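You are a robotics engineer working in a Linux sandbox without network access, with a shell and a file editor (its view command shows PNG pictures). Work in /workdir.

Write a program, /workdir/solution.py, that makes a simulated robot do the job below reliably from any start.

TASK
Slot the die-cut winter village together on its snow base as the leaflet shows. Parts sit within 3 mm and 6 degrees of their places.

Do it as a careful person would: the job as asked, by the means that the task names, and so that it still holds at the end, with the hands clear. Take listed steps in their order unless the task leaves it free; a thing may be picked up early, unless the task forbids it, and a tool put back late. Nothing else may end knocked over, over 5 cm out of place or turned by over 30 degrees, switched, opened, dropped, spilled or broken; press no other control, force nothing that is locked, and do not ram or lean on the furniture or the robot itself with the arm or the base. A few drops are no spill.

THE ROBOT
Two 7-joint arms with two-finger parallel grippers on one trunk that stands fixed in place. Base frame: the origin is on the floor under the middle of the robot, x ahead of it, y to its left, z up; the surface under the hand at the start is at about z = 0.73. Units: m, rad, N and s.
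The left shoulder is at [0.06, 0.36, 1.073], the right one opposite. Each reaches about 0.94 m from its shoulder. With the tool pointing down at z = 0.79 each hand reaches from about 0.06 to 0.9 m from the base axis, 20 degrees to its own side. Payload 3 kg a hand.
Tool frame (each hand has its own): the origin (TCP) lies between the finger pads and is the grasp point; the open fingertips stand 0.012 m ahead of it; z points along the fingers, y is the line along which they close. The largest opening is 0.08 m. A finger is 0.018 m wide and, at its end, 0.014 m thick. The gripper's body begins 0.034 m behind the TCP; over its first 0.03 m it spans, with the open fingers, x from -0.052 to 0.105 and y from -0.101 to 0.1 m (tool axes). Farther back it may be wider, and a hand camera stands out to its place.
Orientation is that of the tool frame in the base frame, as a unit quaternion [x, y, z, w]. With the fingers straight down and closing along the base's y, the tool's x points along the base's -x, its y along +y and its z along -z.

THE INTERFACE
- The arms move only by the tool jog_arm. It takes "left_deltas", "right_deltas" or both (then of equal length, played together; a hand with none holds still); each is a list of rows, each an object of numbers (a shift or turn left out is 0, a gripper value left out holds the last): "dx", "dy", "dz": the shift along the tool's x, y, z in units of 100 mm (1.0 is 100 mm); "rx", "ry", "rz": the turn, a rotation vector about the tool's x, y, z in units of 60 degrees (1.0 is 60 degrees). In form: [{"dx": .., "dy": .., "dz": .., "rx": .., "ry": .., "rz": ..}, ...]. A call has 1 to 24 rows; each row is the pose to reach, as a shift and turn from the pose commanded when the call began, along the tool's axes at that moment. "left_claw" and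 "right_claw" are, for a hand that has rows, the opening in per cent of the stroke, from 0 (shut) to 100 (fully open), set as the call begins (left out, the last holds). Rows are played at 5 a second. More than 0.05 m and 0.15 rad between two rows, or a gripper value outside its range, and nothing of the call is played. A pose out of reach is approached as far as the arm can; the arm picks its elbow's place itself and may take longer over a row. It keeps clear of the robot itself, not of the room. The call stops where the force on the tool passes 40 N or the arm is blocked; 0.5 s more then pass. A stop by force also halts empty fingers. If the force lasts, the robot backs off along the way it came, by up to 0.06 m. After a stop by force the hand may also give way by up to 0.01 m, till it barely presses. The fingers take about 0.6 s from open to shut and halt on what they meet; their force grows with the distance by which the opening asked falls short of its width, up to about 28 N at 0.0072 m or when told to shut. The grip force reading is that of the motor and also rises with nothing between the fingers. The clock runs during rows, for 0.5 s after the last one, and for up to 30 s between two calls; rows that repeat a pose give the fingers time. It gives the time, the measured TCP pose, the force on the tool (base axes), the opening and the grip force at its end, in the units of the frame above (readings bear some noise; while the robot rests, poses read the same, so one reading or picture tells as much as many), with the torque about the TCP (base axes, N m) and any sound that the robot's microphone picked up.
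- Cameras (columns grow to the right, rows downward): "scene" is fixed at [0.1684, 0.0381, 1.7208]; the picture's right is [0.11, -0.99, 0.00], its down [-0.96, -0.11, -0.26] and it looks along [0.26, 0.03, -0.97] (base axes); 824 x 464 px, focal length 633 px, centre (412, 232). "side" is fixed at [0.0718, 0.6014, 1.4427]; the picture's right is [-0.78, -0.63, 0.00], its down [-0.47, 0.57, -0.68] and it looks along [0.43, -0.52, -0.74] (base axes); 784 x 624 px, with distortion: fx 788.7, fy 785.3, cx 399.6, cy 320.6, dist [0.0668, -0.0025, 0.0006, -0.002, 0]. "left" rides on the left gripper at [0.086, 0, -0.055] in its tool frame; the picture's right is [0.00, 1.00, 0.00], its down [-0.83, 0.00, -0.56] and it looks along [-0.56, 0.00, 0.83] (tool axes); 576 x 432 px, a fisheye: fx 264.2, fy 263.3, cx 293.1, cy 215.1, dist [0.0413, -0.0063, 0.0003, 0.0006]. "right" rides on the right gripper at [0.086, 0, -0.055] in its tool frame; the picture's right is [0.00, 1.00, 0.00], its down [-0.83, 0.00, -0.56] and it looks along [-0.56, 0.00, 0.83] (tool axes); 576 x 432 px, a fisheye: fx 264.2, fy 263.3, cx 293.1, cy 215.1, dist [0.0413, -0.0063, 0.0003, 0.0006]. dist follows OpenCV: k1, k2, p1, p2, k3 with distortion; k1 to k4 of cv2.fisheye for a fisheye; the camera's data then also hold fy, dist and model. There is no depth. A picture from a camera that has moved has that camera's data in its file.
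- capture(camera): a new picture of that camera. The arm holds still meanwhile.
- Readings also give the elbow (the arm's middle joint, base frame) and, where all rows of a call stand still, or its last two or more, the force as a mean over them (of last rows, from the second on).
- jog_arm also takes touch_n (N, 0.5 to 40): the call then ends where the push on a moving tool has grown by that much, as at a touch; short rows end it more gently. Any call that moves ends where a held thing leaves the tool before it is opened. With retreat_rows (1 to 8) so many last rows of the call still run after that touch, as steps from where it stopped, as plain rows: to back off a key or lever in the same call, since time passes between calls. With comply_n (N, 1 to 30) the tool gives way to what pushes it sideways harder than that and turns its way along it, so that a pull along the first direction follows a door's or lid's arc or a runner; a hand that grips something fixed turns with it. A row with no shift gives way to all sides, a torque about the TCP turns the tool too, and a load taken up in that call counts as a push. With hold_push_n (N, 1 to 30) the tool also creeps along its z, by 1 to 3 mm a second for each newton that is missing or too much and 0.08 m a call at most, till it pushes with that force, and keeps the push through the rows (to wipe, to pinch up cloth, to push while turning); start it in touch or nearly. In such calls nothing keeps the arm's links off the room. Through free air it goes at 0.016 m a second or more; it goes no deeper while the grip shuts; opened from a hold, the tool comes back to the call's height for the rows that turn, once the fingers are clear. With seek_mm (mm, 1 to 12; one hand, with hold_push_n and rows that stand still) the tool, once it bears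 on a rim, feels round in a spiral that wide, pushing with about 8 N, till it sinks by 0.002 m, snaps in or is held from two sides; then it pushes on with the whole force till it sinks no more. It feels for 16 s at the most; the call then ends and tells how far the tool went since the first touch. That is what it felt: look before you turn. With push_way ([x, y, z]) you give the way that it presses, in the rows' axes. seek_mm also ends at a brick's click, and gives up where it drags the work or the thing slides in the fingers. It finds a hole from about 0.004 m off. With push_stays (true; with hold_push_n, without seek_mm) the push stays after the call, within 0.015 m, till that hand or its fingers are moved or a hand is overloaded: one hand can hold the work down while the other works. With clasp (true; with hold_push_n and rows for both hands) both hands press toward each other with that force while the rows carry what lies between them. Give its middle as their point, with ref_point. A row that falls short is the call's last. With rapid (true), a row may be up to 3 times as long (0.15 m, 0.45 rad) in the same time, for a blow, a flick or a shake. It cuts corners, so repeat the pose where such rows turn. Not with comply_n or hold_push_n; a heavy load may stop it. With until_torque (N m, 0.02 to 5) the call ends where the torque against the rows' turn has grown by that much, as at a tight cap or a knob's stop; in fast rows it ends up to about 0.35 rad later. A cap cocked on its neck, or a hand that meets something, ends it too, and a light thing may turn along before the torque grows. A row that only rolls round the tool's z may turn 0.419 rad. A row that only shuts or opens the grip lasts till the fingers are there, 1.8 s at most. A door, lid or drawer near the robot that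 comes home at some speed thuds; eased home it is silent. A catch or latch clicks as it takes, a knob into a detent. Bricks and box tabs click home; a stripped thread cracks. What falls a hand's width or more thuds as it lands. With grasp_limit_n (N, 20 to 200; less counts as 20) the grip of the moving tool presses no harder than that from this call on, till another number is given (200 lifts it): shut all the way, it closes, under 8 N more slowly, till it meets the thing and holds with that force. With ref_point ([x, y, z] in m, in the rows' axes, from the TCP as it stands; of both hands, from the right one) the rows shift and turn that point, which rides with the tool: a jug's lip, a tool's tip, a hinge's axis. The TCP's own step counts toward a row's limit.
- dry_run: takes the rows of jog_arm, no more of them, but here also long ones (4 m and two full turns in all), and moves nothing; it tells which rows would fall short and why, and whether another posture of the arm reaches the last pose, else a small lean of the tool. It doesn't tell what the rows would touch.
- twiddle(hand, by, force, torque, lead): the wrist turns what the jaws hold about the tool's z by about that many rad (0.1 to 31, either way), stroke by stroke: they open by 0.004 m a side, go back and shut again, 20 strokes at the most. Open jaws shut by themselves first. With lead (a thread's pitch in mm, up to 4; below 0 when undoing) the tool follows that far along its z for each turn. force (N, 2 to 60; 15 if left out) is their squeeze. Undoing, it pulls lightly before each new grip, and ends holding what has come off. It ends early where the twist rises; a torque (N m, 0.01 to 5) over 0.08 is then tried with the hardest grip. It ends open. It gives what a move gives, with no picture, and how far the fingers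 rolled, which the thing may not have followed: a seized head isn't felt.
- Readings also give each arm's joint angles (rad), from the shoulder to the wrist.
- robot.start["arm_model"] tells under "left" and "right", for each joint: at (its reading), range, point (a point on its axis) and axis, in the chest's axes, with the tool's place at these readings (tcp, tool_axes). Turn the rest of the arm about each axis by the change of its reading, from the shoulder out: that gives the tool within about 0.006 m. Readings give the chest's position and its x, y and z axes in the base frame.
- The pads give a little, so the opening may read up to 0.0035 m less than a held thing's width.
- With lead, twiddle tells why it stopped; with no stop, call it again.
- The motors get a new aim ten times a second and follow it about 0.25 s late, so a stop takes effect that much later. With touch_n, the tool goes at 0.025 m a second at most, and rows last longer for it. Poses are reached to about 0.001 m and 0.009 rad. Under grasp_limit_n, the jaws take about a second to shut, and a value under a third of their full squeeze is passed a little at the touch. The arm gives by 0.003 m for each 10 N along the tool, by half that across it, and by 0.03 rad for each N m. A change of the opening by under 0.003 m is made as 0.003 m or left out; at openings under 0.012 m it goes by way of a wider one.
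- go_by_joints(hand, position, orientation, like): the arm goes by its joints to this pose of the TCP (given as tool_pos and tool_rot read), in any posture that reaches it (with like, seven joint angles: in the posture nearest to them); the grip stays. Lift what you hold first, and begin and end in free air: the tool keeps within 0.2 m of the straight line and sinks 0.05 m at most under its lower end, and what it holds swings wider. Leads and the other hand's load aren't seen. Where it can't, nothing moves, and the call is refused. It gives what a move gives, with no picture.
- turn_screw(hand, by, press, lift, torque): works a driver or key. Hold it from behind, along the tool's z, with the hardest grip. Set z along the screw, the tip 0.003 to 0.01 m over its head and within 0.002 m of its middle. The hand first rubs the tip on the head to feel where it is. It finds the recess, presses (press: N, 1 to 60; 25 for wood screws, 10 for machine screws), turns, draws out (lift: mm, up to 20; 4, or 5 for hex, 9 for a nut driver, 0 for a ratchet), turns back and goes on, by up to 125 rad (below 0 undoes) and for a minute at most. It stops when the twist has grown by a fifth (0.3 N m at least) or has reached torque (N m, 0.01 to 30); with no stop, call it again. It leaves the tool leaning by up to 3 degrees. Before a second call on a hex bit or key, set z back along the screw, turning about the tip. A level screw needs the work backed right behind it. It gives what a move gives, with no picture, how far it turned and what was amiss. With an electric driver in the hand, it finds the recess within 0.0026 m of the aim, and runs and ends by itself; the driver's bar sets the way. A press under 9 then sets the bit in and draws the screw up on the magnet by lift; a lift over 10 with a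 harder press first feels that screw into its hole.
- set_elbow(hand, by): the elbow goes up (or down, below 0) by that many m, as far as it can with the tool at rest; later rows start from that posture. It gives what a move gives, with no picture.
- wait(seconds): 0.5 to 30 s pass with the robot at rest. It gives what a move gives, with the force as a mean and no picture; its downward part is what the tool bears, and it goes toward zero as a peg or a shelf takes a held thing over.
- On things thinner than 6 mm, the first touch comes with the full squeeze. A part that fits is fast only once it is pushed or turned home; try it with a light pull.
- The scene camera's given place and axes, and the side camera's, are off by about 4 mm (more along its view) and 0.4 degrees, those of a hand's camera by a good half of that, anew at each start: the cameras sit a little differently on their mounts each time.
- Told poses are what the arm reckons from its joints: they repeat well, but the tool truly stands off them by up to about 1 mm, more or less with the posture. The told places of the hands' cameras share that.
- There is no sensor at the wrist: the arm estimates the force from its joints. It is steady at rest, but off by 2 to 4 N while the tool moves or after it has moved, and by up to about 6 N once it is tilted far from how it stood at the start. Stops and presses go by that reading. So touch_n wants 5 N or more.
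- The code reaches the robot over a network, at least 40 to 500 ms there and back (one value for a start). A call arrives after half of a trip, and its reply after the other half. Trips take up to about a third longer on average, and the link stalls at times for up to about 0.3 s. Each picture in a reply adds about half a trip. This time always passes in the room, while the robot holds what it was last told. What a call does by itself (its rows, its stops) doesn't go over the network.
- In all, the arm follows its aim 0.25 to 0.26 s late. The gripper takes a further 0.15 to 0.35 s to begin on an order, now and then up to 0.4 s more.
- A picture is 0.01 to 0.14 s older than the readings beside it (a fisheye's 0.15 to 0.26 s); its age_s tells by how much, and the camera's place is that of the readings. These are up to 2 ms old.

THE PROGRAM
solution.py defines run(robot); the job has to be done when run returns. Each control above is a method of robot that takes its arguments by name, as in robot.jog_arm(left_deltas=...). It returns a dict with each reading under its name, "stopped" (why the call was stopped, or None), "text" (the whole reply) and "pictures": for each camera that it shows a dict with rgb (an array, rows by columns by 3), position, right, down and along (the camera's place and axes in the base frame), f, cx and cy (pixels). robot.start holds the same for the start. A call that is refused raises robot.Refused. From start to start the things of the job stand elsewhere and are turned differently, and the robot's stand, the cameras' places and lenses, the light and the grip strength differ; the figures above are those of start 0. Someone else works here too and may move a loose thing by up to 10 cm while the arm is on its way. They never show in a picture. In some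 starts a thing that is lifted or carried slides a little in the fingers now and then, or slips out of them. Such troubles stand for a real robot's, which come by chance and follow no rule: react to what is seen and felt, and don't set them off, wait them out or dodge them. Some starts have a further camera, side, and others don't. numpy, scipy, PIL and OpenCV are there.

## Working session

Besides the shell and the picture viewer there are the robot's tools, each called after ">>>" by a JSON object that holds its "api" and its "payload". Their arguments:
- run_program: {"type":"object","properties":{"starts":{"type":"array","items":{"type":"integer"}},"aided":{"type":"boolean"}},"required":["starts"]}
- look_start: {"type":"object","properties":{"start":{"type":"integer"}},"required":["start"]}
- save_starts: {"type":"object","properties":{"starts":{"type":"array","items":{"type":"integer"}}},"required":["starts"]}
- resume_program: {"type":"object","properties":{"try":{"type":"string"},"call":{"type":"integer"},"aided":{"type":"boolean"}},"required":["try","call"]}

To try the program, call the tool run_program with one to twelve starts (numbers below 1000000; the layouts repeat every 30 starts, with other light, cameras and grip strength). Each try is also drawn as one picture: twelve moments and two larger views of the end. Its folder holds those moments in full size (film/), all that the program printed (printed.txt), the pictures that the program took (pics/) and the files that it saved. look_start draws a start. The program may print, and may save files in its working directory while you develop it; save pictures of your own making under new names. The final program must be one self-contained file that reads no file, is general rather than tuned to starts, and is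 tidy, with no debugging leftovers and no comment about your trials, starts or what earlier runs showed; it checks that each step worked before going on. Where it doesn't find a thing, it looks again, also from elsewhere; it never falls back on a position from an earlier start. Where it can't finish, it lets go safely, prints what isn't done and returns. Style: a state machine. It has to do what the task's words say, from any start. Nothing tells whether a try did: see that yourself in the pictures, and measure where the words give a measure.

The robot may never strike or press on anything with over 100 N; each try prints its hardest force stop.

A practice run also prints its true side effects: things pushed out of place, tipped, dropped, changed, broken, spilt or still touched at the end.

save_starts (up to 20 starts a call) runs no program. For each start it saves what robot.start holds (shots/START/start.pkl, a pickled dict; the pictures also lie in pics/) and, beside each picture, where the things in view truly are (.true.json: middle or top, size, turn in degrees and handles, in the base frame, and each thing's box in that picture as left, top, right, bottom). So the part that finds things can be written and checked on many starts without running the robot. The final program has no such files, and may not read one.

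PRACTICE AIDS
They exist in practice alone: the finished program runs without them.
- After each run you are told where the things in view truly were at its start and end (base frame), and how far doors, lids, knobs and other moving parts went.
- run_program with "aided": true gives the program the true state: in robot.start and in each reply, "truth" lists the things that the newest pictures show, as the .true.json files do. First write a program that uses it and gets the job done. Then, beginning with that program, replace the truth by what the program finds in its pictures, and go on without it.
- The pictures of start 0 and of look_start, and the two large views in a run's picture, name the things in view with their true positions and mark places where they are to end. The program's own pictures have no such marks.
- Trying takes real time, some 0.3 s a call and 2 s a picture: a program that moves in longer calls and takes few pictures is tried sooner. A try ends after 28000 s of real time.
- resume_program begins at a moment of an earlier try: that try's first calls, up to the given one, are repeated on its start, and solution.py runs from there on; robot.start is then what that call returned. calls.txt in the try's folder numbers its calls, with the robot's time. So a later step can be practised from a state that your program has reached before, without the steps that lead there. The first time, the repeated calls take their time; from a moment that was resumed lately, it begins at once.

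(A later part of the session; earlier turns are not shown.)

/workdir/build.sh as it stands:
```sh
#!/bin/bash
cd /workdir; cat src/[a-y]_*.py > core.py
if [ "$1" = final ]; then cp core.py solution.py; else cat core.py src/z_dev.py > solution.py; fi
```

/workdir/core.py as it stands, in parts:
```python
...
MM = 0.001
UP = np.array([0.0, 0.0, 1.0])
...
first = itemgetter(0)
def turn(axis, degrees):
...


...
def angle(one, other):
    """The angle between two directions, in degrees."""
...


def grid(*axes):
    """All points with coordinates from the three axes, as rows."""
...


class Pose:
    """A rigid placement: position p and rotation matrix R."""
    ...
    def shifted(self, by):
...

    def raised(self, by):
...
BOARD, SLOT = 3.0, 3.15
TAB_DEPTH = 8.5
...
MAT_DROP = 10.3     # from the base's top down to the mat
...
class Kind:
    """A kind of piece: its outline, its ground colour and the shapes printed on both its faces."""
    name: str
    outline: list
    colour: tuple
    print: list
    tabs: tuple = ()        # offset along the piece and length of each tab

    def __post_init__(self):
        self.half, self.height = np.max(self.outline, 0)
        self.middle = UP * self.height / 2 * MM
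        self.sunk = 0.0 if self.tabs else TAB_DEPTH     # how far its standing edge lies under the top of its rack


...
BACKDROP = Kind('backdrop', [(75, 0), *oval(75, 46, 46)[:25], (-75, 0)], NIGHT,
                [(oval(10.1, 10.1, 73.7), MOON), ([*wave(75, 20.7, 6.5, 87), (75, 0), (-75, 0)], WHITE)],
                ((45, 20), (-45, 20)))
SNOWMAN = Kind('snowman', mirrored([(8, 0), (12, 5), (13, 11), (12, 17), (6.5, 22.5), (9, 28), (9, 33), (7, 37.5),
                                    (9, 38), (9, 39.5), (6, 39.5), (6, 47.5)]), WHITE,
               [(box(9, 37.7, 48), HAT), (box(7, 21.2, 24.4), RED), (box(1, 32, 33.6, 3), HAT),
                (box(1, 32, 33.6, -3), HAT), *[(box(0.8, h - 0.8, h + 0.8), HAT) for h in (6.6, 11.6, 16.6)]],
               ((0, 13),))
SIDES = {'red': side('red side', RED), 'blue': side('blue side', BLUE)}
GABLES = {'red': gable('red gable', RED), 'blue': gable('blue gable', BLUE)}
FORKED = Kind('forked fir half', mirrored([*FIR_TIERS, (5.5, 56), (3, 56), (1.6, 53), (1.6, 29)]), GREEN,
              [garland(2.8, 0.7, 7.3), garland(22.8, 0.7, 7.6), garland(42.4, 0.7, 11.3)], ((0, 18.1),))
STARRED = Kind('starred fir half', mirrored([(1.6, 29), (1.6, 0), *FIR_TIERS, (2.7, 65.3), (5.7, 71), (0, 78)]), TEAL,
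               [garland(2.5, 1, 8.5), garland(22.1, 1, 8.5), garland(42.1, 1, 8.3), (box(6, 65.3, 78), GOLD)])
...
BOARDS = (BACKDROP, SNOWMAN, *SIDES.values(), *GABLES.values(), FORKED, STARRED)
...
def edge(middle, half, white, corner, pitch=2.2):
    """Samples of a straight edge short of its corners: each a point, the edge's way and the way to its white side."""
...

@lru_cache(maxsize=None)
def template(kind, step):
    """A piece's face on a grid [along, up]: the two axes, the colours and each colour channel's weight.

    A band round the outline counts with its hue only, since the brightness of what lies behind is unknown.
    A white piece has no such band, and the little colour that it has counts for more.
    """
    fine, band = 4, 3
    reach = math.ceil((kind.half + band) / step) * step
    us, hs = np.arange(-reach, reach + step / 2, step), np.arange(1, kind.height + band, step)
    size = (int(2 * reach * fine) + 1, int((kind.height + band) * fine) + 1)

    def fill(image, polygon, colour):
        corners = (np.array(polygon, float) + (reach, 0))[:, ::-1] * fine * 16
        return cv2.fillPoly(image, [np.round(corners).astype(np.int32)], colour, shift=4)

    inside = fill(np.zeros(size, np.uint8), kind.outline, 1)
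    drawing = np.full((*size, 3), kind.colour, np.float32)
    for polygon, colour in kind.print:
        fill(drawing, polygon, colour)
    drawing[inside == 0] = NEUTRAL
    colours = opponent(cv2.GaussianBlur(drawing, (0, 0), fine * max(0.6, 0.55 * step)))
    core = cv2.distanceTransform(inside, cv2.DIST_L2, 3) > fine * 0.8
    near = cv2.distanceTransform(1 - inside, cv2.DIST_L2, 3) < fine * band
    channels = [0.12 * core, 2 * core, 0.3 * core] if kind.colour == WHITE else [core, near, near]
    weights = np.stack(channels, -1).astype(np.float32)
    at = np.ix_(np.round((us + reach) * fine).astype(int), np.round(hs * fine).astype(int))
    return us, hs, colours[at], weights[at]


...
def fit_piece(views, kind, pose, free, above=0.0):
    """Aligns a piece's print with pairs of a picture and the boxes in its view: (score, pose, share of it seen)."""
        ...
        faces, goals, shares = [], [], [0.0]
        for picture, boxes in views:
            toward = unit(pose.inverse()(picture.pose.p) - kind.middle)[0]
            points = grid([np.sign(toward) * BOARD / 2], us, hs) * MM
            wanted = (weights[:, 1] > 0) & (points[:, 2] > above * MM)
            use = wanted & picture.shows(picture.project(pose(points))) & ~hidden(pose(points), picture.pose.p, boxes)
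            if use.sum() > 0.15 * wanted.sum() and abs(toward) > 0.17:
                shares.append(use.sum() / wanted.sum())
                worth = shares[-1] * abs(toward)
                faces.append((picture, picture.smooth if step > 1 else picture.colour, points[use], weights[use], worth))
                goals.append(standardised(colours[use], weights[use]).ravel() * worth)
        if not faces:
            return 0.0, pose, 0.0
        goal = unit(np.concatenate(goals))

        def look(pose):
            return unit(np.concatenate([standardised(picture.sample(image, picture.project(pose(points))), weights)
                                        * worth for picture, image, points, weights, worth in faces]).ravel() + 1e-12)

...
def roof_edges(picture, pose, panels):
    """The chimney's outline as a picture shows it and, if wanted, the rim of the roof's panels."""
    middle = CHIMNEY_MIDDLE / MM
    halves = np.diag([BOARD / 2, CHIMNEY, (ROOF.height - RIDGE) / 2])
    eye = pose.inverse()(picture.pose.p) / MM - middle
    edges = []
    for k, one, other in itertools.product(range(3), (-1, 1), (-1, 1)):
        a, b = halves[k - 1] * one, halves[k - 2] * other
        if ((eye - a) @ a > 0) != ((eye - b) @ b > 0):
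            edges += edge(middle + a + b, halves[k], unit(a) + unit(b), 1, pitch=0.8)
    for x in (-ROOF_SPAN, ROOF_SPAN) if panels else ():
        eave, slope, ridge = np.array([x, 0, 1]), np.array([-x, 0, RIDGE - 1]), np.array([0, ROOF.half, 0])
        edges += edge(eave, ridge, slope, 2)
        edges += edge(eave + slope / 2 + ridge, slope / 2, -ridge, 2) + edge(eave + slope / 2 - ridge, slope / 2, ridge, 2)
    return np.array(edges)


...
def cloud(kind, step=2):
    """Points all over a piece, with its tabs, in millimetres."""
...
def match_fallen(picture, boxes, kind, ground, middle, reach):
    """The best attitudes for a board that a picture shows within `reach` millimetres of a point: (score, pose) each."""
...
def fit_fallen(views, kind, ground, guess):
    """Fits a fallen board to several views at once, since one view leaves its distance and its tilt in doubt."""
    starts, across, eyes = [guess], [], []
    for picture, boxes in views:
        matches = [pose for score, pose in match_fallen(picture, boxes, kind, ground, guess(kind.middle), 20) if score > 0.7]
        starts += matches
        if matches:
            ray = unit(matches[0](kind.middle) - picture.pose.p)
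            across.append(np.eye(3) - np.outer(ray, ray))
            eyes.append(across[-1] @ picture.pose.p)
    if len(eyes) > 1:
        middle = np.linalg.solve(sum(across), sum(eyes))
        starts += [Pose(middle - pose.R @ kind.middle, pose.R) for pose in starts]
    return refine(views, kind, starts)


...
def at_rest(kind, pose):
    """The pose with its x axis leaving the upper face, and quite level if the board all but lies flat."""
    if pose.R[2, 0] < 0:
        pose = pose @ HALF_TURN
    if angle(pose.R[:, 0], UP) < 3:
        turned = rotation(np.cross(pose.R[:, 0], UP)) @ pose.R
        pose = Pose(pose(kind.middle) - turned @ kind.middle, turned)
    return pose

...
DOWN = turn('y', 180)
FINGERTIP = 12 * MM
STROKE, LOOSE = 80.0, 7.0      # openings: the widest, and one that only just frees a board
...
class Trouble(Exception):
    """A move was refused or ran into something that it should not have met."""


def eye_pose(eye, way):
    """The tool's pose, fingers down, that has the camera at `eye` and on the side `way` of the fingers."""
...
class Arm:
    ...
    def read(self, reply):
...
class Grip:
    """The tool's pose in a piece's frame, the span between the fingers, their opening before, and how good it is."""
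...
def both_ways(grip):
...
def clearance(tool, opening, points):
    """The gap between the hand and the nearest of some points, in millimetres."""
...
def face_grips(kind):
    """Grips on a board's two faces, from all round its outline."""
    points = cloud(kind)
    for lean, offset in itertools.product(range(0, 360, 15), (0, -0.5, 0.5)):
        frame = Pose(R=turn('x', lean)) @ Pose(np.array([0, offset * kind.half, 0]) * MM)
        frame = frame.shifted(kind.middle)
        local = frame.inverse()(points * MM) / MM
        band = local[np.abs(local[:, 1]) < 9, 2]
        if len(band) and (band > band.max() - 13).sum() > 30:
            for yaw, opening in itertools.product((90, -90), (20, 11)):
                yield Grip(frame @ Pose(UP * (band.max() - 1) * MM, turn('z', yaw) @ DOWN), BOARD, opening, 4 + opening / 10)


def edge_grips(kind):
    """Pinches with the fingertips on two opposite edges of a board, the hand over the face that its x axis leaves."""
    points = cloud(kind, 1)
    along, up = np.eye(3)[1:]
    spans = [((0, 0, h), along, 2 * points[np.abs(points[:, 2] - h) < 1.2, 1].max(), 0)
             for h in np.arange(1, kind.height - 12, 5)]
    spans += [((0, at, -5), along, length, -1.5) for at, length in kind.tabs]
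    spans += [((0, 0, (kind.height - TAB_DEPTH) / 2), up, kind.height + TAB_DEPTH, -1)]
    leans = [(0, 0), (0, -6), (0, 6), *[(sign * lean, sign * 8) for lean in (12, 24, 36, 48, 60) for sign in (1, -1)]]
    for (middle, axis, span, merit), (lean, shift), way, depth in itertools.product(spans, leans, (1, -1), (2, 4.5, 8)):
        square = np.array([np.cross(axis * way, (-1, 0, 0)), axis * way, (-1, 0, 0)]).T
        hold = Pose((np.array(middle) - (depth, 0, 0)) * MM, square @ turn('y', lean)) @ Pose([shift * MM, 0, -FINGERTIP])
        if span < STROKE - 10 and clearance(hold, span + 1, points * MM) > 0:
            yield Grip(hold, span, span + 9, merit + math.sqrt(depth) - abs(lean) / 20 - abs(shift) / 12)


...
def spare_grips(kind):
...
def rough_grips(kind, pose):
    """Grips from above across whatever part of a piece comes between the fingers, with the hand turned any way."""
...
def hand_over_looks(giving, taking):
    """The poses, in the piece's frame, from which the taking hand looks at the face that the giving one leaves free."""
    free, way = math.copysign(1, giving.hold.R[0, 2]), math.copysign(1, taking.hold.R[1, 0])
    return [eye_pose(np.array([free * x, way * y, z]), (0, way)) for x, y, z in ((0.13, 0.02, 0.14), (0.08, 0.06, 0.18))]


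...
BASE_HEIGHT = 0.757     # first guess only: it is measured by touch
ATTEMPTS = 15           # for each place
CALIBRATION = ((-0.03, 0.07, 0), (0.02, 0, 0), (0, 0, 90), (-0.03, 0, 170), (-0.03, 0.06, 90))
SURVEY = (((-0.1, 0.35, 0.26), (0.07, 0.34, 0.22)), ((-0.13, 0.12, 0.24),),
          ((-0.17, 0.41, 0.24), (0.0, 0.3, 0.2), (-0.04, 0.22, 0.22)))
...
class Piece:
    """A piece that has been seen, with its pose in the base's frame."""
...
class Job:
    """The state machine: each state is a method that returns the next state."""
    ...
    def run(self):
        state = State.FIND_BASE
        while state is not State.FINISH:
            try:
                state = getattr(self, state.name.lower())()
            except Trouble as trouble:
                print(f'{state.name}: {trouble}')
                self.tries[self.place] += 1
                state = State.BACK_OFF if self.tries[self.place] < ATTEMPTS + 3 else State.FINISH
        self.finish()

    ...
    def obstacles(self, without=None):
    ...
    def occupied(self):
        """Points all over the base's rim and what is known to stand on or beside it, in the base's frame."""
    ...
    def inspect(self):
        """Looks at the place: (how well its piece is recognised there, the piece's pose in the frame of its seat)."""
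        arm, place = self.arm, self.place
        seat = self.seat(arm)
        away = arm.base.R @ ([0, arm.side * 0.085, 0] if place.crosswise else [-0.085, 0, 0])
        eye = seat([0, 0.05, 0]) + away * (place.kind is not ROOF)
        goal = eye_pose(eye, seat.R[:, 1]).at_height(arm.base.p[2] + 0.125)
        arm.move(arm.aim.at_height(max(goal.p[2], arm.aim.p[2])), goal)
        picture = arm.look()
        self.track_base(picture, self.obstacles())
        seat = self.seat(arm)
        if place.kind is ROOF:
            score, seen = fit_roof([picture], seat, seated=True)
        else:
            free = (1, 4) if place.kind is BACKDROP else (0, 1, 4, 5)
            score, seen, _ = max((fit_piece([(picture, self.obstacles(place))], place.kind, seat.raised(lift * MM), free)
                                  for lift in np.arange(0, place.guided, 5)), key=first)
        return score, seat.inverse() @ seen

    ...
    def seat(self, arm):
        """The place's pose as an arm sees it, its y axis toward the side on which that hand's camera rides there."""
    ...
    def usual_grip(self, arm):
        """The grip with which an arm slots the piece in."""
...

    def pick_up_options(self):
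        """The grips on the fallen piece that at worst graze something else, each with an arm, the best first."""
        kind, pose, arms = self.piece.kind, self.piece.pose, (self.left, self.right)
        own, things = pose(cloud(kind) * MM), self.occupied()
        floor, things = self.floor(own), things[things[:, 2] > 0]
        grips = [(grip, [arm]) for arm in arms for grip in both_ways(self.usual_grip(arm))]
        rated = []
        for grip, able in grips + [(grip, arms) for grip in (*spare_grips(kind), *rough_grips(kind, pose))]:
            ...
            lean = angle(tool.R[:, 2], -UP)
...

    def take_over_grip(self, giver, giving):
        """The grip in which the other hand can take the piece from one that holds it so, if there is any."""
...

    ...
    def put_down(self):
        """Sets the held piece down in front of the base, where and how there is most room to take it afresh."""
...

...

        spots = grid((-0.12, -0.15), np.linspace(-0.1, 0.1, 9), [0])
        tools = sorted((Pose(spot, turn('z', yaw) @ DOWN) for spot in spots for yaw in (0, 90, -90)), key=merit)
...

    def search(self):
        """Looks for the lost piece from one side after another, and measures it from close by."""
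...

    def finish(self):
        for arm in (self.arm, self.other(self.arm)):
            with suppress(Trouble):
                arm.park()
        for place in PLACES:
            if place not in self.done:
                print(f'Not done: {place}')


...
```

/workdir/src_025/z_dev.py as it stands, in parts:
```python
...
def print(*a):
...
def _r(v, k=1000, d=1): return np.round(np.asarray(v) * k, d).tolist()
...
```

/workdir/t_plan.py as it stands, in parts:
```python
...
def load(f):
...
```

```bash
cd /workdir && python - <<'E'
import glob,re
rows=[]
for f in sorted(glob.glob('runs/0[12]*/out.txt')):
    L=open(f).read().split('\n')
    for i,l in enumerate(L):
        m=re.search(r'PLAN (.*?) at .* span ([\d.]+) hold (\[.*?\]) (\[.*?\]) lean (\d+) gap (\S+) ?(\S*)',l)
        if m and float(m[2])>4 and not m[7]:
            res='ok'
            for k in L[i+1:i+7]:
                if 'PLAN' in k or 'measure' in k or 'sink' in k: break
                if 'left the tool' in k or 'no longer' in k: res='LOST';break
                if 'PICK_UP:' in k: res='nogrip';break
                if 'HAND_OVER:' in k: res='ho:'+k[-30:];break
            rows.append((m[1].split()[-1] if 'fir' not in m[1] else m[1].split()[0],float(m[2]),m[3],m[4],m[5],'PD' if m[6]=='PUT_DOWN' else 'HO',res,f[5:8]+f[14:-8]))
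for r in sorted(rows): print(*r)
E
```

```text
backdrop 20.0 [10.0, -45.0, -11.0] [-1.0, 0.0, 0.0] 0 HO ok 0217
backdrop 20.0 [10.0, -45.0, -11.0] [-1.0, 0.0, 0.0] 10 HO nogrip 02143
backdrop 20.0 [10.0, -45.0, -11.0] [-1.0, 0.0, 0.0] 17 HO ok 02041
backdrop 20.0 [11.0, -45.0, -10.0] [-1.0, 0.0, -0.2] 0 HO ok 02144
backdrop 20.0 [11.0, -45.0, -10.0] [-1.0, 0.0, -0.2] 1 HO nogrip 0212
backdrop 20.0 [11.0, -45.0, -10.0] [-1.0, 0.0, -0.2] 5 HO ok 02459
backdrop 20.0 [11.0, 45.0, -10.0] [-1.0, 0.0, -0.2] 1 HO nogrip 02144
backdrop 20.0 [11.0, 45.0, -10.0] [-1.0, 0.0, -0.2] 2 HO ok 0212
backdrop 20.0 [11.0, 45.0, -10.0] [-1.0, 0.0, -0.2] 4 HO ok 02143
backdrop 20.0 [12.0, 45.0, -4.0] [-0.8, 0.0, -0.6] 2 PD ok 0217
backdrop 20.0 [4.0, -45.0, -11.0] [-1.0, 0.0, 0.0] 19 HO ok 02136
backdrop 20.0 [4.0, 45.0, -11.0] [-1.0, 0.0, 0.0] 17 HO nogrip 02041
backdrop 20.0 [4.0, 45.0, -11.0] [-1.0, 0.0, 0.0] 19 HO nogrip 02136
forked 35.0 [10.0, 0.0, 21.0] [-1.0, 0.0, 0.0] 0 HO ho:ld have to stick its elbow out 02310
forked 35.0 [10.0, 0.0, 21.0] [-1.0, 0.0, 0.0] 0 HO ok 02549
forked 35.0 [10.0, 0.0, 21.0] [-1.0, 0.0, 0.0] 11 HO ok 02327
forked 35.0 [10.0, 0.0, 27.0] [-1.0, 0.0, 0.0] 21 HO ho:ld have to stick its elbow out 02310
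forked 44.0 [11.0, 0.0, -4.0] [-1.0, 0.0, -0.2] 12 HO ok 02549
forked 44.0 [12.0, 0.0, 0.0] [-0.8, 0.0, 0.6] 36 HO ok 0233
forked 44.0 [12.0, 0.0, 3.0] [-0.9, 0.0, 0.4] 24 HO ok 02549
forked 64.5 [10.0, -6.0, 24.0] [-1.0, 0.0, 0.0] 18 PD ok 02549
gable 48.0 [10.0, 0.0, 1.0] [-1.0, 0.0, 0.0] 0 HO ok 02453
gable 48.0 [10.0, 0.0, 1.0] [-1.0, 0.0, 0.0] 0 HO ok 02549
gable 48.0 [10.0, 0.0, 1.0] [-1.0, 0.0, 0.0] 0 HO ok 02553
gable 48.0 [10.0, 0.0, 16.0] [-1.0, 0.0, 0.0] 17 HO ok 0221
gable 48.0 [10.0, 0.0, 3.0] [-0.9, 0.0, 0.4] 37 HO ok 02559
gable 48.0 [10.0, 0.0, 31.0] [-1.0, 0.0, 0.0] 0 HO ok 02453
gable 48.0 [10.0, 0.0, 31.0] [-1.0, 0.0, 0.0] 0 HO ok 02549
gable 48.0 [12.0, 0.0, 3.0] [-0.9, 0.0, 0.4] 37 HO ok 02458
gable 64.5 [10.0, 0.0, 24.0] [-1.0, 0.0, 0.0] 0 PD ok 02227
gable 64.5 [10.0, 0.0, 24.0] [-1.0, 0.0, 0.0] 0 PD ok 02553
gable 64.5 [10.0, 6.0, 24.0] [-1.0, 0.0, 0.0] 0 PD ok 02549
gable 64.5 [12.0, 2.0, 24.0] [-0.9, 0.4, 0.0] 18 PD nogrip 02449
gable 64.5 [12.0, 2.0, 24.0] [-0.9, 0.4, 0.0] 18 PD nogrip 02449
gable 64.5 [12.0, 2.0, 24.0] [-0.9, 0.4, 0.0] 18 PD nogrip 02449
gable 64.5 [5.0, 6.0, 24.0] [-0.5, -0.9, 0.0] 30 PD ok 02453
side 24.0 [10.0, 0.0, -11.0] [-0.5, 0.0, 0.9] 44 HO ok 0223
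side 24.0 [10.0, 0.0, -11.0] [-1.0, 0.0, 0.0] 0 HO ok 0221
side 24.0 [11.0, 0.0, -10.0] [-1.0, 0.0, -0.2] 12 HO ok 0223
side 40.5 [10.0, -6.0, 12.0] [-1.0, 0.0, 0.0] 0 PD ok 02451
side 40.5 [10.0, -6.0, 12.0] [-1.0, 0.0, 0.0] 0 PD ok 02459
side 40.5 [10.0, -6.0, 12.0] [-1.0, 0.0, 0.0] 0 PD ok 02459
side 40.5 [10.0, 0.0, 12.0] [-1.0, 0.0, 0.0] 0 PD ok 02459
side 40.5 [10.0, 0.0, 12.0] [-1.0, 0.0, 0.0] 9 PD nogrip 02459
side 40.5 [11.0, 5.0, 12.0] [-1.0, 0.2, 0.0] 12 PD ok 02459
side 40.5 [11.0, 5.0, 12.0] [-1.0, 0.2, 0.0] 18 PD nogrip 02459
side 40.5 [12.0, 2.0, 12.0] [-0.9, 0.4, 0.0] 10 PD ok 0223
side 40.5 [12.0, 2.0, 12.0] [-0.9, 0.4, 0.0] 13 PD ok 02553
side 41.0 [10.0, 0.0, -5.0] [-1.0, 0.0, 0.0] 0 HO ok 02227
side 41.0 [10.0, 0.0, 1.0] [-1.0, 0.0, 0.0] 0 HO ok 02451
side 41.0 [10.0, 0.0, 1.0] [-1.0, 0.0, 0.0] 0 HO ok 02453
side 41.0 [10.0, 0.0, 1.0] [-1.0, 0.0, 0.0] 0 HO ok 02553
side 41.0 [10.0, 0.0, 1.0] [-1.0, 0.0, 0.0] 17 HO ok 02559
side 41.0 [10.0, 0.0, 6.0] [-1.0, 0.0, 0.0] 0 HO nogrip 0223
side 41.0 [10.0, 0.0, 6.0] [-1.0, 0.0, 0.0] 0 HO ok 02453
side 41.0 [10.0, 0.0, 6.0] [-1.0, 0.0, 0.0] 17 HO nogrip 02559
side 41.0 [11.0, 0.0, 16.0] [-1.0, 0.0, 0.2] 12 HO ok 0223
side 41.0 [11.0, 0.0, 16.0] [-1.0, 0.0, 0.2] 12 HO ok 02459
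side 41.0 [12.0, 0.0, 17.0] [-0.8, 0.0, -0.6] 29 PD nogrip 02459
snowman 18.0 [10.0, 0.0, 37.0] [-1.0, 0.0, 0.0] 27 PD nogrip 02453
snowman 24.6 [10.0, 0.0, 22.0] [-1.0, 0.0, 0.0] 11 HO ok 0230
snowman 24.6 [11.0, 0.0, 1.0] [-1.0, 0.0, -0.2] 6 HO ok 02553
snowman 26.0 [10.0, 0.0, 11.0] [-1.0, 0.0, 0.0] 0 HO ok 02453
snowman 26.0 [10.0, 0.0, 11.0] [-1.0, 0.0, 0.0] 0 HO ok 02553
snowman 26.0 [10.0, 0.0, 11.0] [-1.0, 0.0, 0.0] 4 HO nogrip 02553
snowman 26.0 [10.0, 0.0, 11.0] [-1.0, 0.0, 0.0] 5 HO nogrip 02453
snowman 26.0 [10.0, 0.0, 11.0] [-1.0, 0.0, 0.0] 5 HO nogrip 02553
snowman 26.0 [10.0, 0.0, 17.0] [-1.0, 0.0, 0.0] 16 PD ok 02553
starred 9.8 [12.0, 0.0, 65.0] [-0.7, 0.0, -0.7] 36 PD nogrip 02548
starred 26.0 [12.0, 0.0, 39.0] [-0.9, 0.0, -0.4] 13 PD ok 02548
starred 35.0 [10.0, 0.0, 21.0] [-1.0, 0.0, 0.0] 0 HO ok 02316
starred 44.0 [10.0, 0.0, 1.0] [-1.0, 0.0, 0.0] 0 HO ok 02451
starred 44.0 [10.0, 0.0, 1.0] [-1.0, 0.0, 0.0] 0 HO ok 02548
starred 44.0 [12.0, 0.0, 0.0] [-0.8, 0.0, 0.6] 36 HO ok 02451
```

```bash
cd /workdir && python - <<'E'
import glob,re
for f in sorted(glob.glob('runs/0[12]*/out.txt')):
    L=open(f).read().split('\n')
    for i,l in enumerate(L):
        m=re.search(r'PLAN (.*?) at .* span ([\d.]+) hold (\[.*?\]) (\[.*?\]) lean (\d+) gap (\S+) ?(\S*)',l)
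        if m:
            for k in L[i+1:i+7]:
                if 'left the tool' in k or 'no longer' in k:
                    if 'DROP' not in ''.join(L[i+1:i+7]): print(f[5:-8],m.groups(),k[:70])
                    break
                if 'PLAN' in k or ' measure ' in k or 'sink' in k: break
E
```

```text
022_start3 ('blue side', '41.0', '[11.0, 0.0, 16.0]', '[-1.0, 0.0, 0.2]', '12', '5.5', '') [187 p35 349s] STOP stopped (left hand): the held thing left the tool;
022_start3 ('blue side', '24', '[10.0, 0.0, -11.0]', '[-0.5, 0.0, 0.9]', '44', '10.9', '') [204 p39 401s] STOP stopped in row 8 (left hand): the held thing left 
023_start3 ('forked fir half', '49.4', '[5.0, 7.0, 34.0]', '[-1.0, 0.1, -0.2]', '0', 'PUT_DOWN', 'ROUGH') [373 p66 664s] PICK_UP: the forked fir half is no longer held
024_start49 ('blue gable', '60.2', '[9.0, -3.0, 18.0]', '[-0.9, -0.4, 0.1]', '36', 'PUT_DOWN', 'ROUGH') [328 p68 784s] PICK_UP: the blue gable is no longer held
024_start53 ('red side', '41.0', '[10.0, 0.0, 6.0]', '[-1.0, 0.0, 0.0]', '0', '6.0', '') [285 p56 802s] STOP stopped (left hand): the held thing left the tool;
025_start48 ('starred fir half', '26.0', '[12.0, 0.0, 39.0]', '[-0.9, 0.0, -0.4]', '13', 'PUT_DOWN', '') [503 p87 1132s] STOP stopped in row 6 (right hand): the held thing lef
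025_start49 ('blue gable', '64.5', '[10.0, 6.0, 24.0]', '[-1.0, 0.0, 0.0]', '0', 'PUT_DOWN', '') [230 p40 462s] STOP stopped in row 4 (right hand): the held thing left
025_start49 ('forked fir half', '44.0', '[11.0, 0.0, -4.0]', '[-1.0, 0.0, -0.2]', '12', '9.5', '') [487 p82 1050s] STOP stopped in row 1 (left hand): the held thing left
025_start49 ('forked fir half', '44.0', '[12.0, 0.0, 3.0]', '[-0.9, 0.0, 0.4]', '24', '2.9', '') [511 p87 1135s] STOP stopped (left hand): the held thing left the tool
025_start53 ('snowman', '24.6', '[11.0, 0.0, 1.0]', '[-1.0, 0.0, -0.2]', '6', '4.0', '') [126 p27 346s] STOP stopped in row 3 (left hand): the held thing left 
```

```bash
cd /workdir && ls shots | tr '\n' ' '; ls shots/0 shots/0/pics 2>/dev/null | head -20; python - <<'E'
import glob,json,pickle,numpy as np,re,os
T={}
for s in range(30):
    d={}
    for f in glob.glob(f'shots/{s}/**/*.true.json',recursive=True):
        j=json.load(open(f)); j=j if isinstance(j,list) else j.get('things',j)
        for t in j: d[t['name']+str(np.round(t['centre'],3))]=t['centre']
    T[s]=np.array(list(d.values()))
for f in sorted(glob.glob('runs/0[12]*/log.pkl')):
    s=int(re.search(r'start(\d+)',f)[1]); 
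    try: L=pickle.load(open(f,'rb'))
    except Exception as e: continue
    out=open(f[:-7]+'out.txt').read()
    calls=[int(x) for x in re.findall(r'\[(\d+) p\d+ \d+s\]   grasp w',out)]
    far=[]
    for n,name,kw,o in L:
        for h in('left','right'):
            if kw.get(h+'_claw')==0 and n+1 in calls and len(T[s%30]):
                d=np.linalg.norm(T[s%30][:,:2]-np.array(o[h+'_tool_pos'][:2]),axis=1).min()
                if d>.015: far.append((n,o[h+'_tool_pos'][:2]))
    print(f[5:-8],len(T[s%30]),len(calls),len(far),end=' | ')
E
```

```text
0 1 10 11 12 13 14 15 16 17 18 19 2 20 21 22 23 24 25 26 27 28 29 3 4 5 6 7 8 9 shots/0:
pics
start.pkl

shots/0/pics:
000_left.json
000_left.png
000_left.true.json
000_right.json
000_right.png
000_right.true.json
000_scene.json
000_scene.png
000_scene.true.json
000_side.json
000_side.png
000_side.true.json
010_start2 16 1 0 | 010_start4 16 4 0 | 013_start4 16 18 0 | 013_start5 16 11 0 | 015_start0 16 18 0 | 015_start10 16 18 0 | 015_start2 16 4 0 | 015_start5 16 18 0 | 016_start36 16 18 0 | 016_start38 16 0 0 | 016_start39 16 18 0 | 016_start41 16 18 0 | 016_start42 16 18 0 | 016_start43 16 19 0 | 016_start44 16 2 0 | 016_start45 16 18 0 | 020_start41 16 2 0 | 021_start2 16 18 2 | 021_start36 16 18 2 | 021_start38 16 18 2 | 021_start43 16 18 2 | 021_start44 16 18 2 | 021_start7 16 18 2 | 022_start0 16 2 0 | 022_start1 16 19 3 | 022_start10 16 12 2 | 022_start16 16 3 0 | 022_start27 16 9 0 | 022_start3 16 12 2 | 023_start0 16 12 2 | 023_start1 16 18 2 | 023_start10 16 18 2 | 023_start16 16 18 2 | 023_start27 16 18 2 | 023_start3 16 18 2 | 024_start48 16 9 0 | 024_start49 16 8 0 | 024_start51 16 18 2 | 024_start53 16 18 2 | 024_start58 16 18 2 | 024_start59 16 8 0 | 025_start48 16 18 2 | 025_start49 16 18 2 | 025_start53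 16 18 2 | 025_start59 16 18 2 | 
```

```bash
cd /workdir && cp -r src src_025b && ./build.sh final && awk 'length>120{print FILENAME":"FNR": "length}' src/[a-y]_*.py; python -m pyflakes core.py 2>&1 | head; python -m pycodestyle --max-line-length=120 core.py 2>&1 | head -30; python - <<'E'
import ast,re
s=open('/workdir/core.py').read();t=ast.parse(s)
names=set()
for n in ast.walk(t):
    if isinstance(n,(ast.FunctionDef,ast.ClassDef)): names.add(n.name)
    if isinstance(n,ast.Name) and isinstance(n.ctx,ast.Store): names.add(n.id)
    if isinstance(n,ast.Attribute) and isinstance(n.ctx,ast.Store): names.add(n.attr)
    if isinstance(n,ast.alias): names.add(n.asname or n.name)
    if isinstance(n,ast.arg): names.add(n.arg)
print([n for n in sorted(names) if len(re.findall(r'\b'+re.escape(n)+r'\b',s))<2])
E
```

```text
src/e_pieces.py:118: 121
src/f_roofs.py:53: 123
src/g_fallen.py:87: 125
src/i_grips.py:67: 125
src/i_grips.py:81: 122
src/i_grips.py:113: 121
src/j_job.py:185: 121
python3.13: No module named pyflakes
python3.13: No module named pycodestyle
['__call__', '__matmul__', '__post_init__', '__str__', 'adjust', 'back_off', 'carry', 'check', 'choose', 'find_base', 'hand_over', 'insert', 'locate', 'pick_up', 'put_down', 'release', 'review', 'survey']
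```

```bash
cd /workdir && python - <<'E'
import re,glob
def sub(f,a,b):
    p='src/'+f; s=open(p).read(); assert s.count(a)==1,(f,a,s.count(a)); open(p,'w').write(s.replace(a,b))
sub('e_pieces.py','''                worth = shares[-1] * abs(toward)
                faces.append((picture, picture.smooth if step > 1 else picture.colour, points[use], weights[use], worth))
''','''                worth, image = shares[-1] * abs(toward), picture.smooth if step > 1 else picture.colour
                faces.append((picture, image, points[use], weights[use], worth))
''')
sub('e_pieces.py','for polygon, colour in kind.print:','for polygon, colour in kind.motifs:')
sub('b_kit.py','    print: list\n','    motifs: list\n')
sub('f_roofs.py','''        edges += edge(eave + slope / 2 + ridge, slope / 2, -ridge, 2) + edge(eave + slope / 2 - ridge, slope / 2, ridge, 2)
''','''        for end in (ridge, -ridge):
            edges += edge(eave + slope / 2 + end, slope / 2, -end, 2)
''')
sub('g_fallen.py','''        matches = [pose for score, pose in match_fallen(picture, boxes, kind, ground, guess(kind.middle), 20) if score > 0.7]
''','''        found = match_fallen(picture, boxes, kind, ground, guess(kind.middle), 20)
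        matches = [pose for score, pose in found if score > 0.7]
''')
sub('g_fallen.py','''    if angle(pose.R[:, 0], UP) < 3:
''','''    if np.ptp(cloud(kind) @ pose.R[2]) < 5:
''')
sub('i_grips.py','''            for yaw, opening in itertools.product((90, -90), (20, 11)):
                yield Grip(frame @ Pose(UP * (band.max() - 1) * MM, turn('z', yaw) @ DOWN), BOARD, opening, 4 + opening / 10)
''','''            for yaw, opening in itertools.product((90, -90), (20, 11)):
                hold = frame @ Pose(UP * (band.max() - 1) * MM, turn('z', yaw) @ DOWN)
                yield Grip(hold, BOARD, opening, merit=4 + opening / 10)
''')
s=open('src/i_grips.py').read()
a=s.index('def edge_grips'); b=s.index('@lru_cache(maxsize=None)\ndef spare_grips')
s=s[:a]+'''def pinch_lines(kind):
    """The lines across which a board can be pinched: (middle, direction, span, merit) each.

    A board that is pinched on two points, far from its centre of mass, tends to swing out of the fingers.
    """
    points = cloud(kind, 1)
    along, up = np.eye(3)[1:]
    for h in np.arange(1, kind.height - 12, 5):
        half = points[np.abs(points[:, 2] - h) < 1.2, 1].max()
        borne = points[(np.abs(points[:, 2] - h) < 9) & (points[:, 1] > half - 0.4), 2]
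        yield (0, 0, h), along, 2 * half, 1 - abs(h - points[:, 2].mean()) / max(np.ptp(borne), 4)
    for at, length in kind.tabs:
        yield (0, at, -5), along, length, -1.5
    yield (0, 0, (kind.height - TAB_DEPTH) / 2), up, kind.height + TAB_DEPTH, -1


def edge_grips(kind):
    """Pinches with the fingertips on two opposite edges of a board, the hand over the face that its x axis leaves."""
    leans = [(0, 0), (0, -6), (0, 6), *[(sign * lean, sign * 8) for lean in (12, 24, 36, 48, 60) for sign in (1, -1)]]
    for middle, axis, span, merit in pinch_lines(kind):
        for (lean, shift), way, depth in itertools.product(leans, (1, -1), (2, 4.5, 8)):
            square = np.array([np.cross(axis * way, (-1, 0, 0)), axis * way, (-1, 0, 0)]).T
            tips = Pose(np.subtract(middle, (depth, 0, 0)) * MM, square @ turn('y', lean))
            hold = tips @ Pose([shift * MM, 0, -FINGERTIP])
            if span < STROKE - 10 and clearance(hold, span + 1, cloud(kind, 1) * MM) > 0:
                yield Grip(hold, span, span + 9, merit + math.sqrt(depth) - abs(lean) / 20 - abs(shift) / 12)


'''+s[b:]
open('src/i_grips.py','w').write(s)
sub('i_grips.py','''    return [eye_pose(np.array([free * x, way * y, z]), (0, way)) for x, y, z in ((0.13, 0.02, 0.14), (0.08, 0.06, 0.18))]
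''','''    eyes = np.array([(0.13, 0.02, 0.14), (0.08, 0.06, 0.18)]) * (free, way, 1)
    return [eye_pose(eye, (0, way)) for eye in eyes]
''')
sub('j_job.py','''            free = (1, 4) if place.kind is BACKDROP else (0, 1, 4, 5)
            score, seen, _ = max((fit_piece([(picture, self.obstacles(place))], place.kind, seat.raised(lift * MM), free)
                                  for lift in np.arange(0, place.guided, 5)), key=first)
''','''            free = (1, 4) if place.kind is BACKDROP else (0, 1, 4, 5)
            views, lifts = [(picture, self.obstacles(place))], np.arange(0, place.guided, 5) * MM
            score, seen, _ = max((fit_piece(views, place.kind, seat.raised(lift), free) for lift in lifts), key=first)
''')
s=open('src/j_job.py').read()
a=s.index('    def pick_up_options'); b=s.index('    def take_over_grip')
s=s[:a]+'''    def roomy_grips(self, grips):
        """Those grips on the fallen piece that at worst graze something else, each with the gap that it leaves."""
        pose, things = self.piece.pose, self.occupied()
        own = pose(cloud(self.piece.kind) * MM)
        floor, things = self.floor(own), things[things[:, 2] > 0]
        for grip in grips:
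            tool, shut = pose @ grip.hold, grip.span / 2 if grip.rough else grip.span
            gap = 7 if angle(tool.R[:, 2], -UP) < 55 else 0
            for opening, points, graze in ((grip.opening, things, 2.5), (shut, things, 2.5), (grip.opening, own, 1),
                                           (grip.opening, floor, 0), (shut, floor, 0)):
                if gap > LEAST_GAP:
                    gap = min(gap, clearance(tool, opening, points) + graze)
            if gap > LEAST_GAP:
                yield grip, gap

    def pick_up_options(self):
        """The ways to take the fallen piece, each an arm and a grip, the best first."""
        kind, pose, rated = self.piece.kind, self.piece.pose, []
        spare = list(self.roomy_grips([*spare_grips(kind), *rough_grips(kind, pose)]))
        for arm in (self.left, self.right):
            for grip, gap in (*self.roomy_grips(both_ways(self.usual_grip(arm))), *spare):
                tool = pose @ grip.hold
                distance = arm.distance(arm.base(tool.p))
                repeats = sum(np.linalg.norm(tool.p - old.p) < 0.008 and angle(tool.R[:, 1], old.R[:, 1]) < 30
                              for old in self.failed)
                flaws = angle(tool.R[:, 2], -UP) / 15 + 20 * max(distance - 0.6, 0) + 4 * repeats
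                if distance < 0.8:
                    rated.append((grip.merit + gap - flaws, arm, grip))
        return [option[1:] for option in sorted(rated, key=first, reverse=True)]

'''+s[b:]
open('src/j_job.py','w').write(s)
sub('j_job.py',"ATTEMPTS = 15           # for each place\n","ATTEMPTS = 15           # for each place\nLEAST_GAP = 0.8         # round the hand as it takes a fallen piece, in millimetres\n")
sub('j_job.py',"spots = grid((-0.12, -0.15), np.linspace(-0.1, 0.1, 9), [0])","spots = grid((-0.12, -0.15), np.linspace(-0.1, 0.1, 9), [FINGERTIP + (1.5 - MAT_DROP) * MM])")
sub('j_job.py',"            except Trouble as trouble:\n                print(f'{state.name}","            except (Trouble, ValueError, cv2.error) as trouble:     # the last two: a picture that fits nothing\n                print(f'{state.name}")
sub('j_job.py','''    def finish(self):
        for arm in''','''    def finish(self):
        """Lets go of what is still held, takes the hands clear and tells what is not done."""
        if self.grip:
            with suppress(Trouble):
                self.put_down()
        for arm in''')
sub('h_arm.py','"""A move was refused or ran into something that it should not have met."""','"""A step did not work: a move was refused or stopped, or a piece is not where it should be."""')
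# two blank lines between the parts
for f in sorted(glob.glob('src/[a-y]_*.py')):
    s=open(f).read().strip('\n')+'\n'
    open(f,'w').write(s if 'a_head' in f else '\n\n'+s)
E
./build.sh final && awk 'length>120{print FILENAME":"FNR": "length}' src/[a-y]_*.py; python - <<'E'
from core import *
for k in BOARDS: print(k.name,[(m[2],round(s,1),round(me,1)) for m,a,s,me in pinch_lines(k)] if k is not BACKDROP else '',len(spare_grips(k)))
E
cat t_plan.py
```

```text
backdrop  302
snowman [(np.float64(1.0), np.float64(19.4), np.float64(-1.4)), (np.float64(6.0), np.float64(24.6), np.float64(-0.3)), (np.float64(11.0), np.float64(26.0), np.float64(-0.8)), (np.float64(16.0), np.float64(24.6), np.float64(0.8)), (np.float64(21.0), np.float64(17.1), np.float64(0.8)), (np.float64(26.0), np.float64(16.6), np.float64(0.5)), (np.float64(31.0), np.float64(18.0), np.float64(-0.0)), (-5, 13, -1.5), (np.float64(19.5), np.float64(56.0), -1)] 604
red side [(np.float64(1.0), np.float64(41.0), np.float64(-0.2)), (np.float64(6.0), np.float64(41.0), np.float64(0.5)), (np.float64(11.0), np.float64(41.0), np.float64(0.9)), (np.float64(16.0), np.float64(41.0), np.float64(0.8)), (-5, 24, -1.5), (np.float64(11.75), np.float64(40.5), -1)] 700
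blue side [(np.float64(1.0), np.float64(41.0), np.float64(-0.2)), (np.float64(6.0), np.float64(41.0), np.float64(0.5)), (np.float64(11.0), np.float64(41.0), np.float64(0.9)), (np.float64(16.0), np.float64(41.0), np.float64(0.8)), (-5, 24, -1.5), (np.float64(11.75), np.float64(40.5), -1)] 700
red gable [(np.int64(1), np.float64(48.0), np.float64(-1.0)), (np.int64(6), np.float64(48.0), np.float64(0.0)), (np.int64(11), np.float64(48.0), np.float64(0.4)), (np.int64(16), np.float64(48.0), np.float64(0.7)), (np.int64(21), np.float64(48.0), np.float64(1.0)), (np.int64(26), np.float64(48.0), np.float64(0.7)), (np.int64(31), np.float64(48.0), np.float64(0.1)), (np.int64(36), np.float64(45.1), np.float64(-0.9)), (np.int64(41), np.float64(34.9), np.float64(-1.6)), (-5, 24, -1.5), (np.float64(23.75), np.float64(64.5), -1)] 934
blue gable [(np.int64(1), np.float64(48.0), np.float64(-1.0)), (np.int64(6), np.float64(48.0), np.float64(0.0)), (np.int64(11), np.float64(48.0), np.float64(0.4)), (np.int64(16), np.float64(48.0), np.float64(0.7)), (np.int64(21), np.float64(48.0), np.float64(1.0)), (np.int64(26), np.float64(48.0), np.float64(0.7)), (np.int64(31), np.float64(48.0), np.float64(0.1)), (np.int64(36), np.float64(45.1), np.float64(-0.9)), (np.int64(41), np.float64(34.9), np.float64(-1.6)), (-5, 24, -1.5), (np.float64(23.75), np.float64(64.5), -1)] 934
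forked fir half [(np.float64(1.0), np.float64(44.0), np.float64(-3.8)), (np.float64(6.0), np.float64(38.8), np.float64(-1.7)), (np.float64(11.0), np.float64(33.6), np.float64(-0.2)), (np.float64(16.0), np.float64(28.3), np.float64(0.8)), (np.float64(21.0), np.float64(35.0), np.float64(0.8)), (np.float64(26.0), np.float64(29.8), np.float64(-0.1)), (np.float64(31.0), np.float64(24.6), np.float64(-0.4)), (np.float64(36.0), np.float64(19.3), np.float64(0.0)), (np.float64(41.0), np.float64(26.0), np.float64(-4.2)), (-5, 18.1, -1.5), (np.float64(23.75), np.float64(64.5), -1)] 602
starred fir half [(np.float64(1.0), np.float64(44.0), np.float64(-6.0)), (np.float64(6.0), np.float64(38.8), np.float64(-3.4)), (np.float64(11.0), np.float64(33.6), np.float64(-1.3)), (np.float64(16.0), np.float64(28.3), np.float64(0.2)), (np.float64(21.0), np.float64(35.0), np.float64(-1.0)), (np.float64(26.0), np.float64(29.8), np.float64(0.4)), (np.float64(31.0), np.float64(24.6), np.float64(0.8)), (np.float64(36.0), np.float64(19.3), np.float64(0.6)), (np.float64(41.0), np.float64(26.0), np.float64(-2.0)), (np.float64(46.0), np.float64(21.6), np.float64(-1.7)), (np.float64(51.0), np.float64(17.9), np.float64(-1.7)), (np.float64(56.0), np.float64(13.5), np.float64(-2.0)), (np.float64(61.0), np.float64(9.8), np.float64(-0.9)), (np.float64(34.75), np.float64(86.5), -1)] 498
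from core import *
import pickle,json,types
KINDS={k.name:k for k in (*BOARDS,ROOF)}
def load(f):
    d=pickle.load(open(f,'rb'));j=Job(types.SimpleNamespace(start=d['start']))
    j.left.base=j.right.base=Pose(*d['base']);j.place=PLACES[d['place']];j.done=PLACES[:d['place']]
    j.piece=Piece(j.place.kind,Pose(*d['piece']))
    j.pieces,j.racks=[[Piece(KINDS[n],Pose(p,R)) for n,p,R in d[k]] for k in('pieces','racks')]
    return j
def say(j):
    o=j.pick_up_options();j.pick_up_options=lambda:o
    try:
        a,g,s=j.plan_pick_up();t=j.piece.pose@g.hold
        print(j.place,len(o),a.name,s.name,round(g.span,1),'R'*g.rough,np.round(g.hold.p*1000),g.hold.R[:,2].round(1),'lean',round(angle(t.R[:,2],-UP)),'gap',round(clearance(t,g.opening,j.floor(j.piece.pose(cloud(j.piece.kind)*MM))),1),round(clearance(t,g.opening,(lambda p:p[p[:,2]>0])(j.occupied())),1))
    except Trouble as e: print(j.place,len(o),e)
if __name__=='__main__':
    import sys
    for f in sys.argv[1:]: say(load(f))
```

```bash
cd /workdir && python - <<'E'
def sub(f,a,b):
    p='src/'+f; s=open(p).read(); assert s.count(a)==1,(f,a,s.count(a)); open(p,'w').write(s.replace(a,b))
sub('i_grips.py','''    for h in np.arange(1, kind.height - 12, 5):
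        half = points[np.abs(points[:, 2] - h) < 1.2, 1].max()
        borne = points[(np.abs(points[:, 2] - h) < 9) & (points[:, 1] > half - 0.4), 2]
        yield (0, 0, h), along, 2 * half, 1 - abs(h - points[:, 2].mean()) / max(np.ptp(borne), 4)
''','''    heights = np.arange(1, kind.height - 3)
    halves = np.array([points[np.abs(points[:, 2] - h) < 1.2, 1].max() for h in heights])
    for h, half in zip(heights[:-9:5], halves[::5]):
        contact = np.count_nonzero((np.abs(heights - h) < 9) & (np.abs(halves - half) < 0.4))
        yield (0, 0, h), along, 2 * half, 1 - abs(h - points[:, 2].mean()) / max(contact, 4)
''')
E
./build.sh final; export OMP_NUM_THREADS=1; python - <<'E'
from core import *
for k in (SNOWMAN,SIDES['red'],GABLES['red'],FORKED,STARRED): print(k.name,' '.join('%d:%.0f/%.1f'%(m[2],s,me) for m,a,s,me in pinch_lines(k)),len(spare_grips(k)))
E
time python t_plan.py runs/025_start49/plan*.pkl runs/025_start53/plan*.pkl 2>&1 | cut -c1-150
```

```text
snowman 1:19/-3.3 6:25/-1.0 11:26/-0.4 16:25/0.6 21:17/0.3 26:17/-0.9 31:18/-0.1 -5:13/-1.5 19:56/-1.0 604
red side 1:41/-0.3 6:41/0.5 11:41/0.9 16:41/0.8 -5:24/-1.5 11:40/-1.0 700
red gable 1:48/-1.2 6:48/-0.0 11:48/0.4 16:48/0.7 21:48/1.0 26:48/0.7 31:48/0.2 36:45/-2.9 41:35/-4.1 -5:24/-1.5 23:64/-1.0 934
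forked fir half 1:44/-3.8 6:39/-2.5 11:34/-1.3 16:28/-0.0 21:35/0.8 26:30/-0.5 31:25/-1.7 36:19/-3.0 41:26/-4.2 -5:18/-1.5 23:64/-1.0 602
starred fir half 1:44/-6.0 6:39/-4.8 11:34/-3.5 16:28/-2.3 21:35/-1.0 26:30/0.2 31:25/0.5 36:19/-0.7 41:26/-2.0 46:22/-3.2 51:18/-4.5 56:13/-5.7 61:10/-7.0 34:86/-1.0 498
blue gable at (26.5, -48) 106 right PUT_DOWN 64.5  [10.  6. 24.] [-1.  0.  0.] lean 0 gap 2.4 -0.3
blue gable at (26.5, -48) 1268 left HAND_OVER 48.0  [10.  0. 21.] [-1.  0.  0.] lean 0 gap 3.3 2.4
blue gable at (-18.5, -48) 308 left HAND_OVER 48.0  [10.  0. 31.] [-1.  0.  0.] lean 0 gap 1.9 1.1
forked fir half at (26, -112) 556 right PUT_DOWN 64.5  [10. -6. 24.] [-1.  0.  0.] lean 18 gap 4.5 12.7
forked fir half at (26, -112) 1786 left HAND_OVER 18.1  [ 11.   0. -10.] [-1.   0.  -0.2] lean 12 gap 3.4 18.9
forked fir half at (26, -112) 1486 left HAND_OVER 18.1  [ 11.   0. -10.] [-1.   0.  -0.2] lean 12 gap 3.0 18.4
forked fir half at (26, -112) 1308 left HAND_OVER 35.0  [10.  0. 21.] [-1.  0.  0.] lean 0 gap 4.0 -0.4
backdrop at (53, 0) 1586 left CARRY 3.0  [ 0.  0. 86.] [ 0. -0. -1.] lean 0 gap 20.0 20.0
snowman at (-38, -106) 236 left HAND_OVER 24.6  [11.  0.  1.] [-1.   0.  -0.2] lean 6 gap 5.3 3.6
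snowman at (-38, -106) 92 right PUT_DOWN 26.0  [10.  0. 17.] [-1.  0.  0.] lean 16 gap 3.2 0.9
snowman at (-38, -106) 1720 left HAND_OVER 24.6  [10.  0. 22.] [-1.  0.  0.] lean 4 gap 1.9 20.0
snowman at (-38, -106) 1704 left HAND_OVER 24.6  [10.  0. 22.] [-1.  0.  0.] lean 5 gap 1.2 20.0
snowman at (-38, -106) 2646 left HAND_OVER 3.0  [ 0. 10. 20.] [ 0.  -1.  -0.3] lean 4 gap 14.9 19.4
snowman at (-38, -106) 1732 left HAND_OVER 24.6  [10.  0. 22.] [-1.  0.  0.] lean 0 gap 4.0 20.0
red side at (4, 70.5) 56 left PUT_DOWN 40.5  [12.  2. 12.] [-0.9  0.4  0. ] lean 13 gap 3.0 2.8
red side at (4, 70.5) 1376 left HAND_OVER 41.0  [10.  0.  6.] [-1.  0.  0.] lean 0 gap 3.5 16.8
red gable at (26.5, 48) 58 left PUT_DOWN 64.5  [10.  0. 24.] [-1.  0.  0.] lean 0 gap 1.9 0.4
red gable at (26.5, 48) 2038 right HAND_OVER 48.0  [10.  0. 21.] [-1.  0.  0.] lean 0 gap 3.8 20.0
real	0m34.704s
user	0m27.104s
sys	0m7.592s
```

```bash
cd /workdir && python - <<'E'
def sub(f,a,b):
    p='src/'+f; s=open(p).read(); assert s.count(a)==1,(f,a,s.count(a)); open(p,'w').write(s.replace(a,b))
sub('i_grips.py','''        contact = np.count_nonzero((np.abs(heights - h) < 9) & (np.abs(halves - half) < 0.4))
        yield (0, 0, h), along, 2 * half, 1 - abs(h - points[:, 2].mean()) / max(contact, 4)
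''','''        nearby = halves[np.abs(heights - h) < 9]
        contact, slanted = max(np.count_nonzero(np.abs(nearby - half) < 0.4), 4), nearby.max() > half + 0.4
        yield (0, 0, h), along, 2 * half, (-0.5 if slanted else 1) - abs(h - points[:, 2].mean()) / contact
''')
sub('i_grips.py','''    A board that is pinched on two points, far from its centre of mass, tends to swing out of the fingers.
''','''    A board tends to slide out of a pinch on slanted edges, and to swing out of one on two points far from its middle.
''')
s=open('src/z_dev.py').read()
s+='''

MOVED = []
_survey = Job.survey
def survey(self):
    o = _survey(self)
    rng = np.random.default_rng(int(abs(self.robot.start['left_tool_pos'][0] * 1e4)))
    for kind in MOVED:
        p = [p for p in self.pieces if p.kind is kind][rng.integers(sum(p.kind is kind for p in self.pieces))]
        a, r = rng.uniform(0, 6.28), rng.uniform(.04, .1)
        self.pieces[self.pieces.index(p)] = Piece(kind, p.pose.shifted([r * math.cos(a), r * math.sin(a), 0]), p.score)
        print('MOVED', kind.name, _r(p.pose.p), round(a, 1), round(r, 3))
    return o
Job.survey = survey
'''
open('src/z_dev.py','w').write(s)
E
./build.sh; echo "MOVED += [SNOWMAN, GABLES['red'], ROOF, STARRED]" >> solution.py; python -c "import solution" && rm -f out.txt; awk 'length>120{print FILENAME":"FNR": "length}' core.py
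```

```text
(no output)
```

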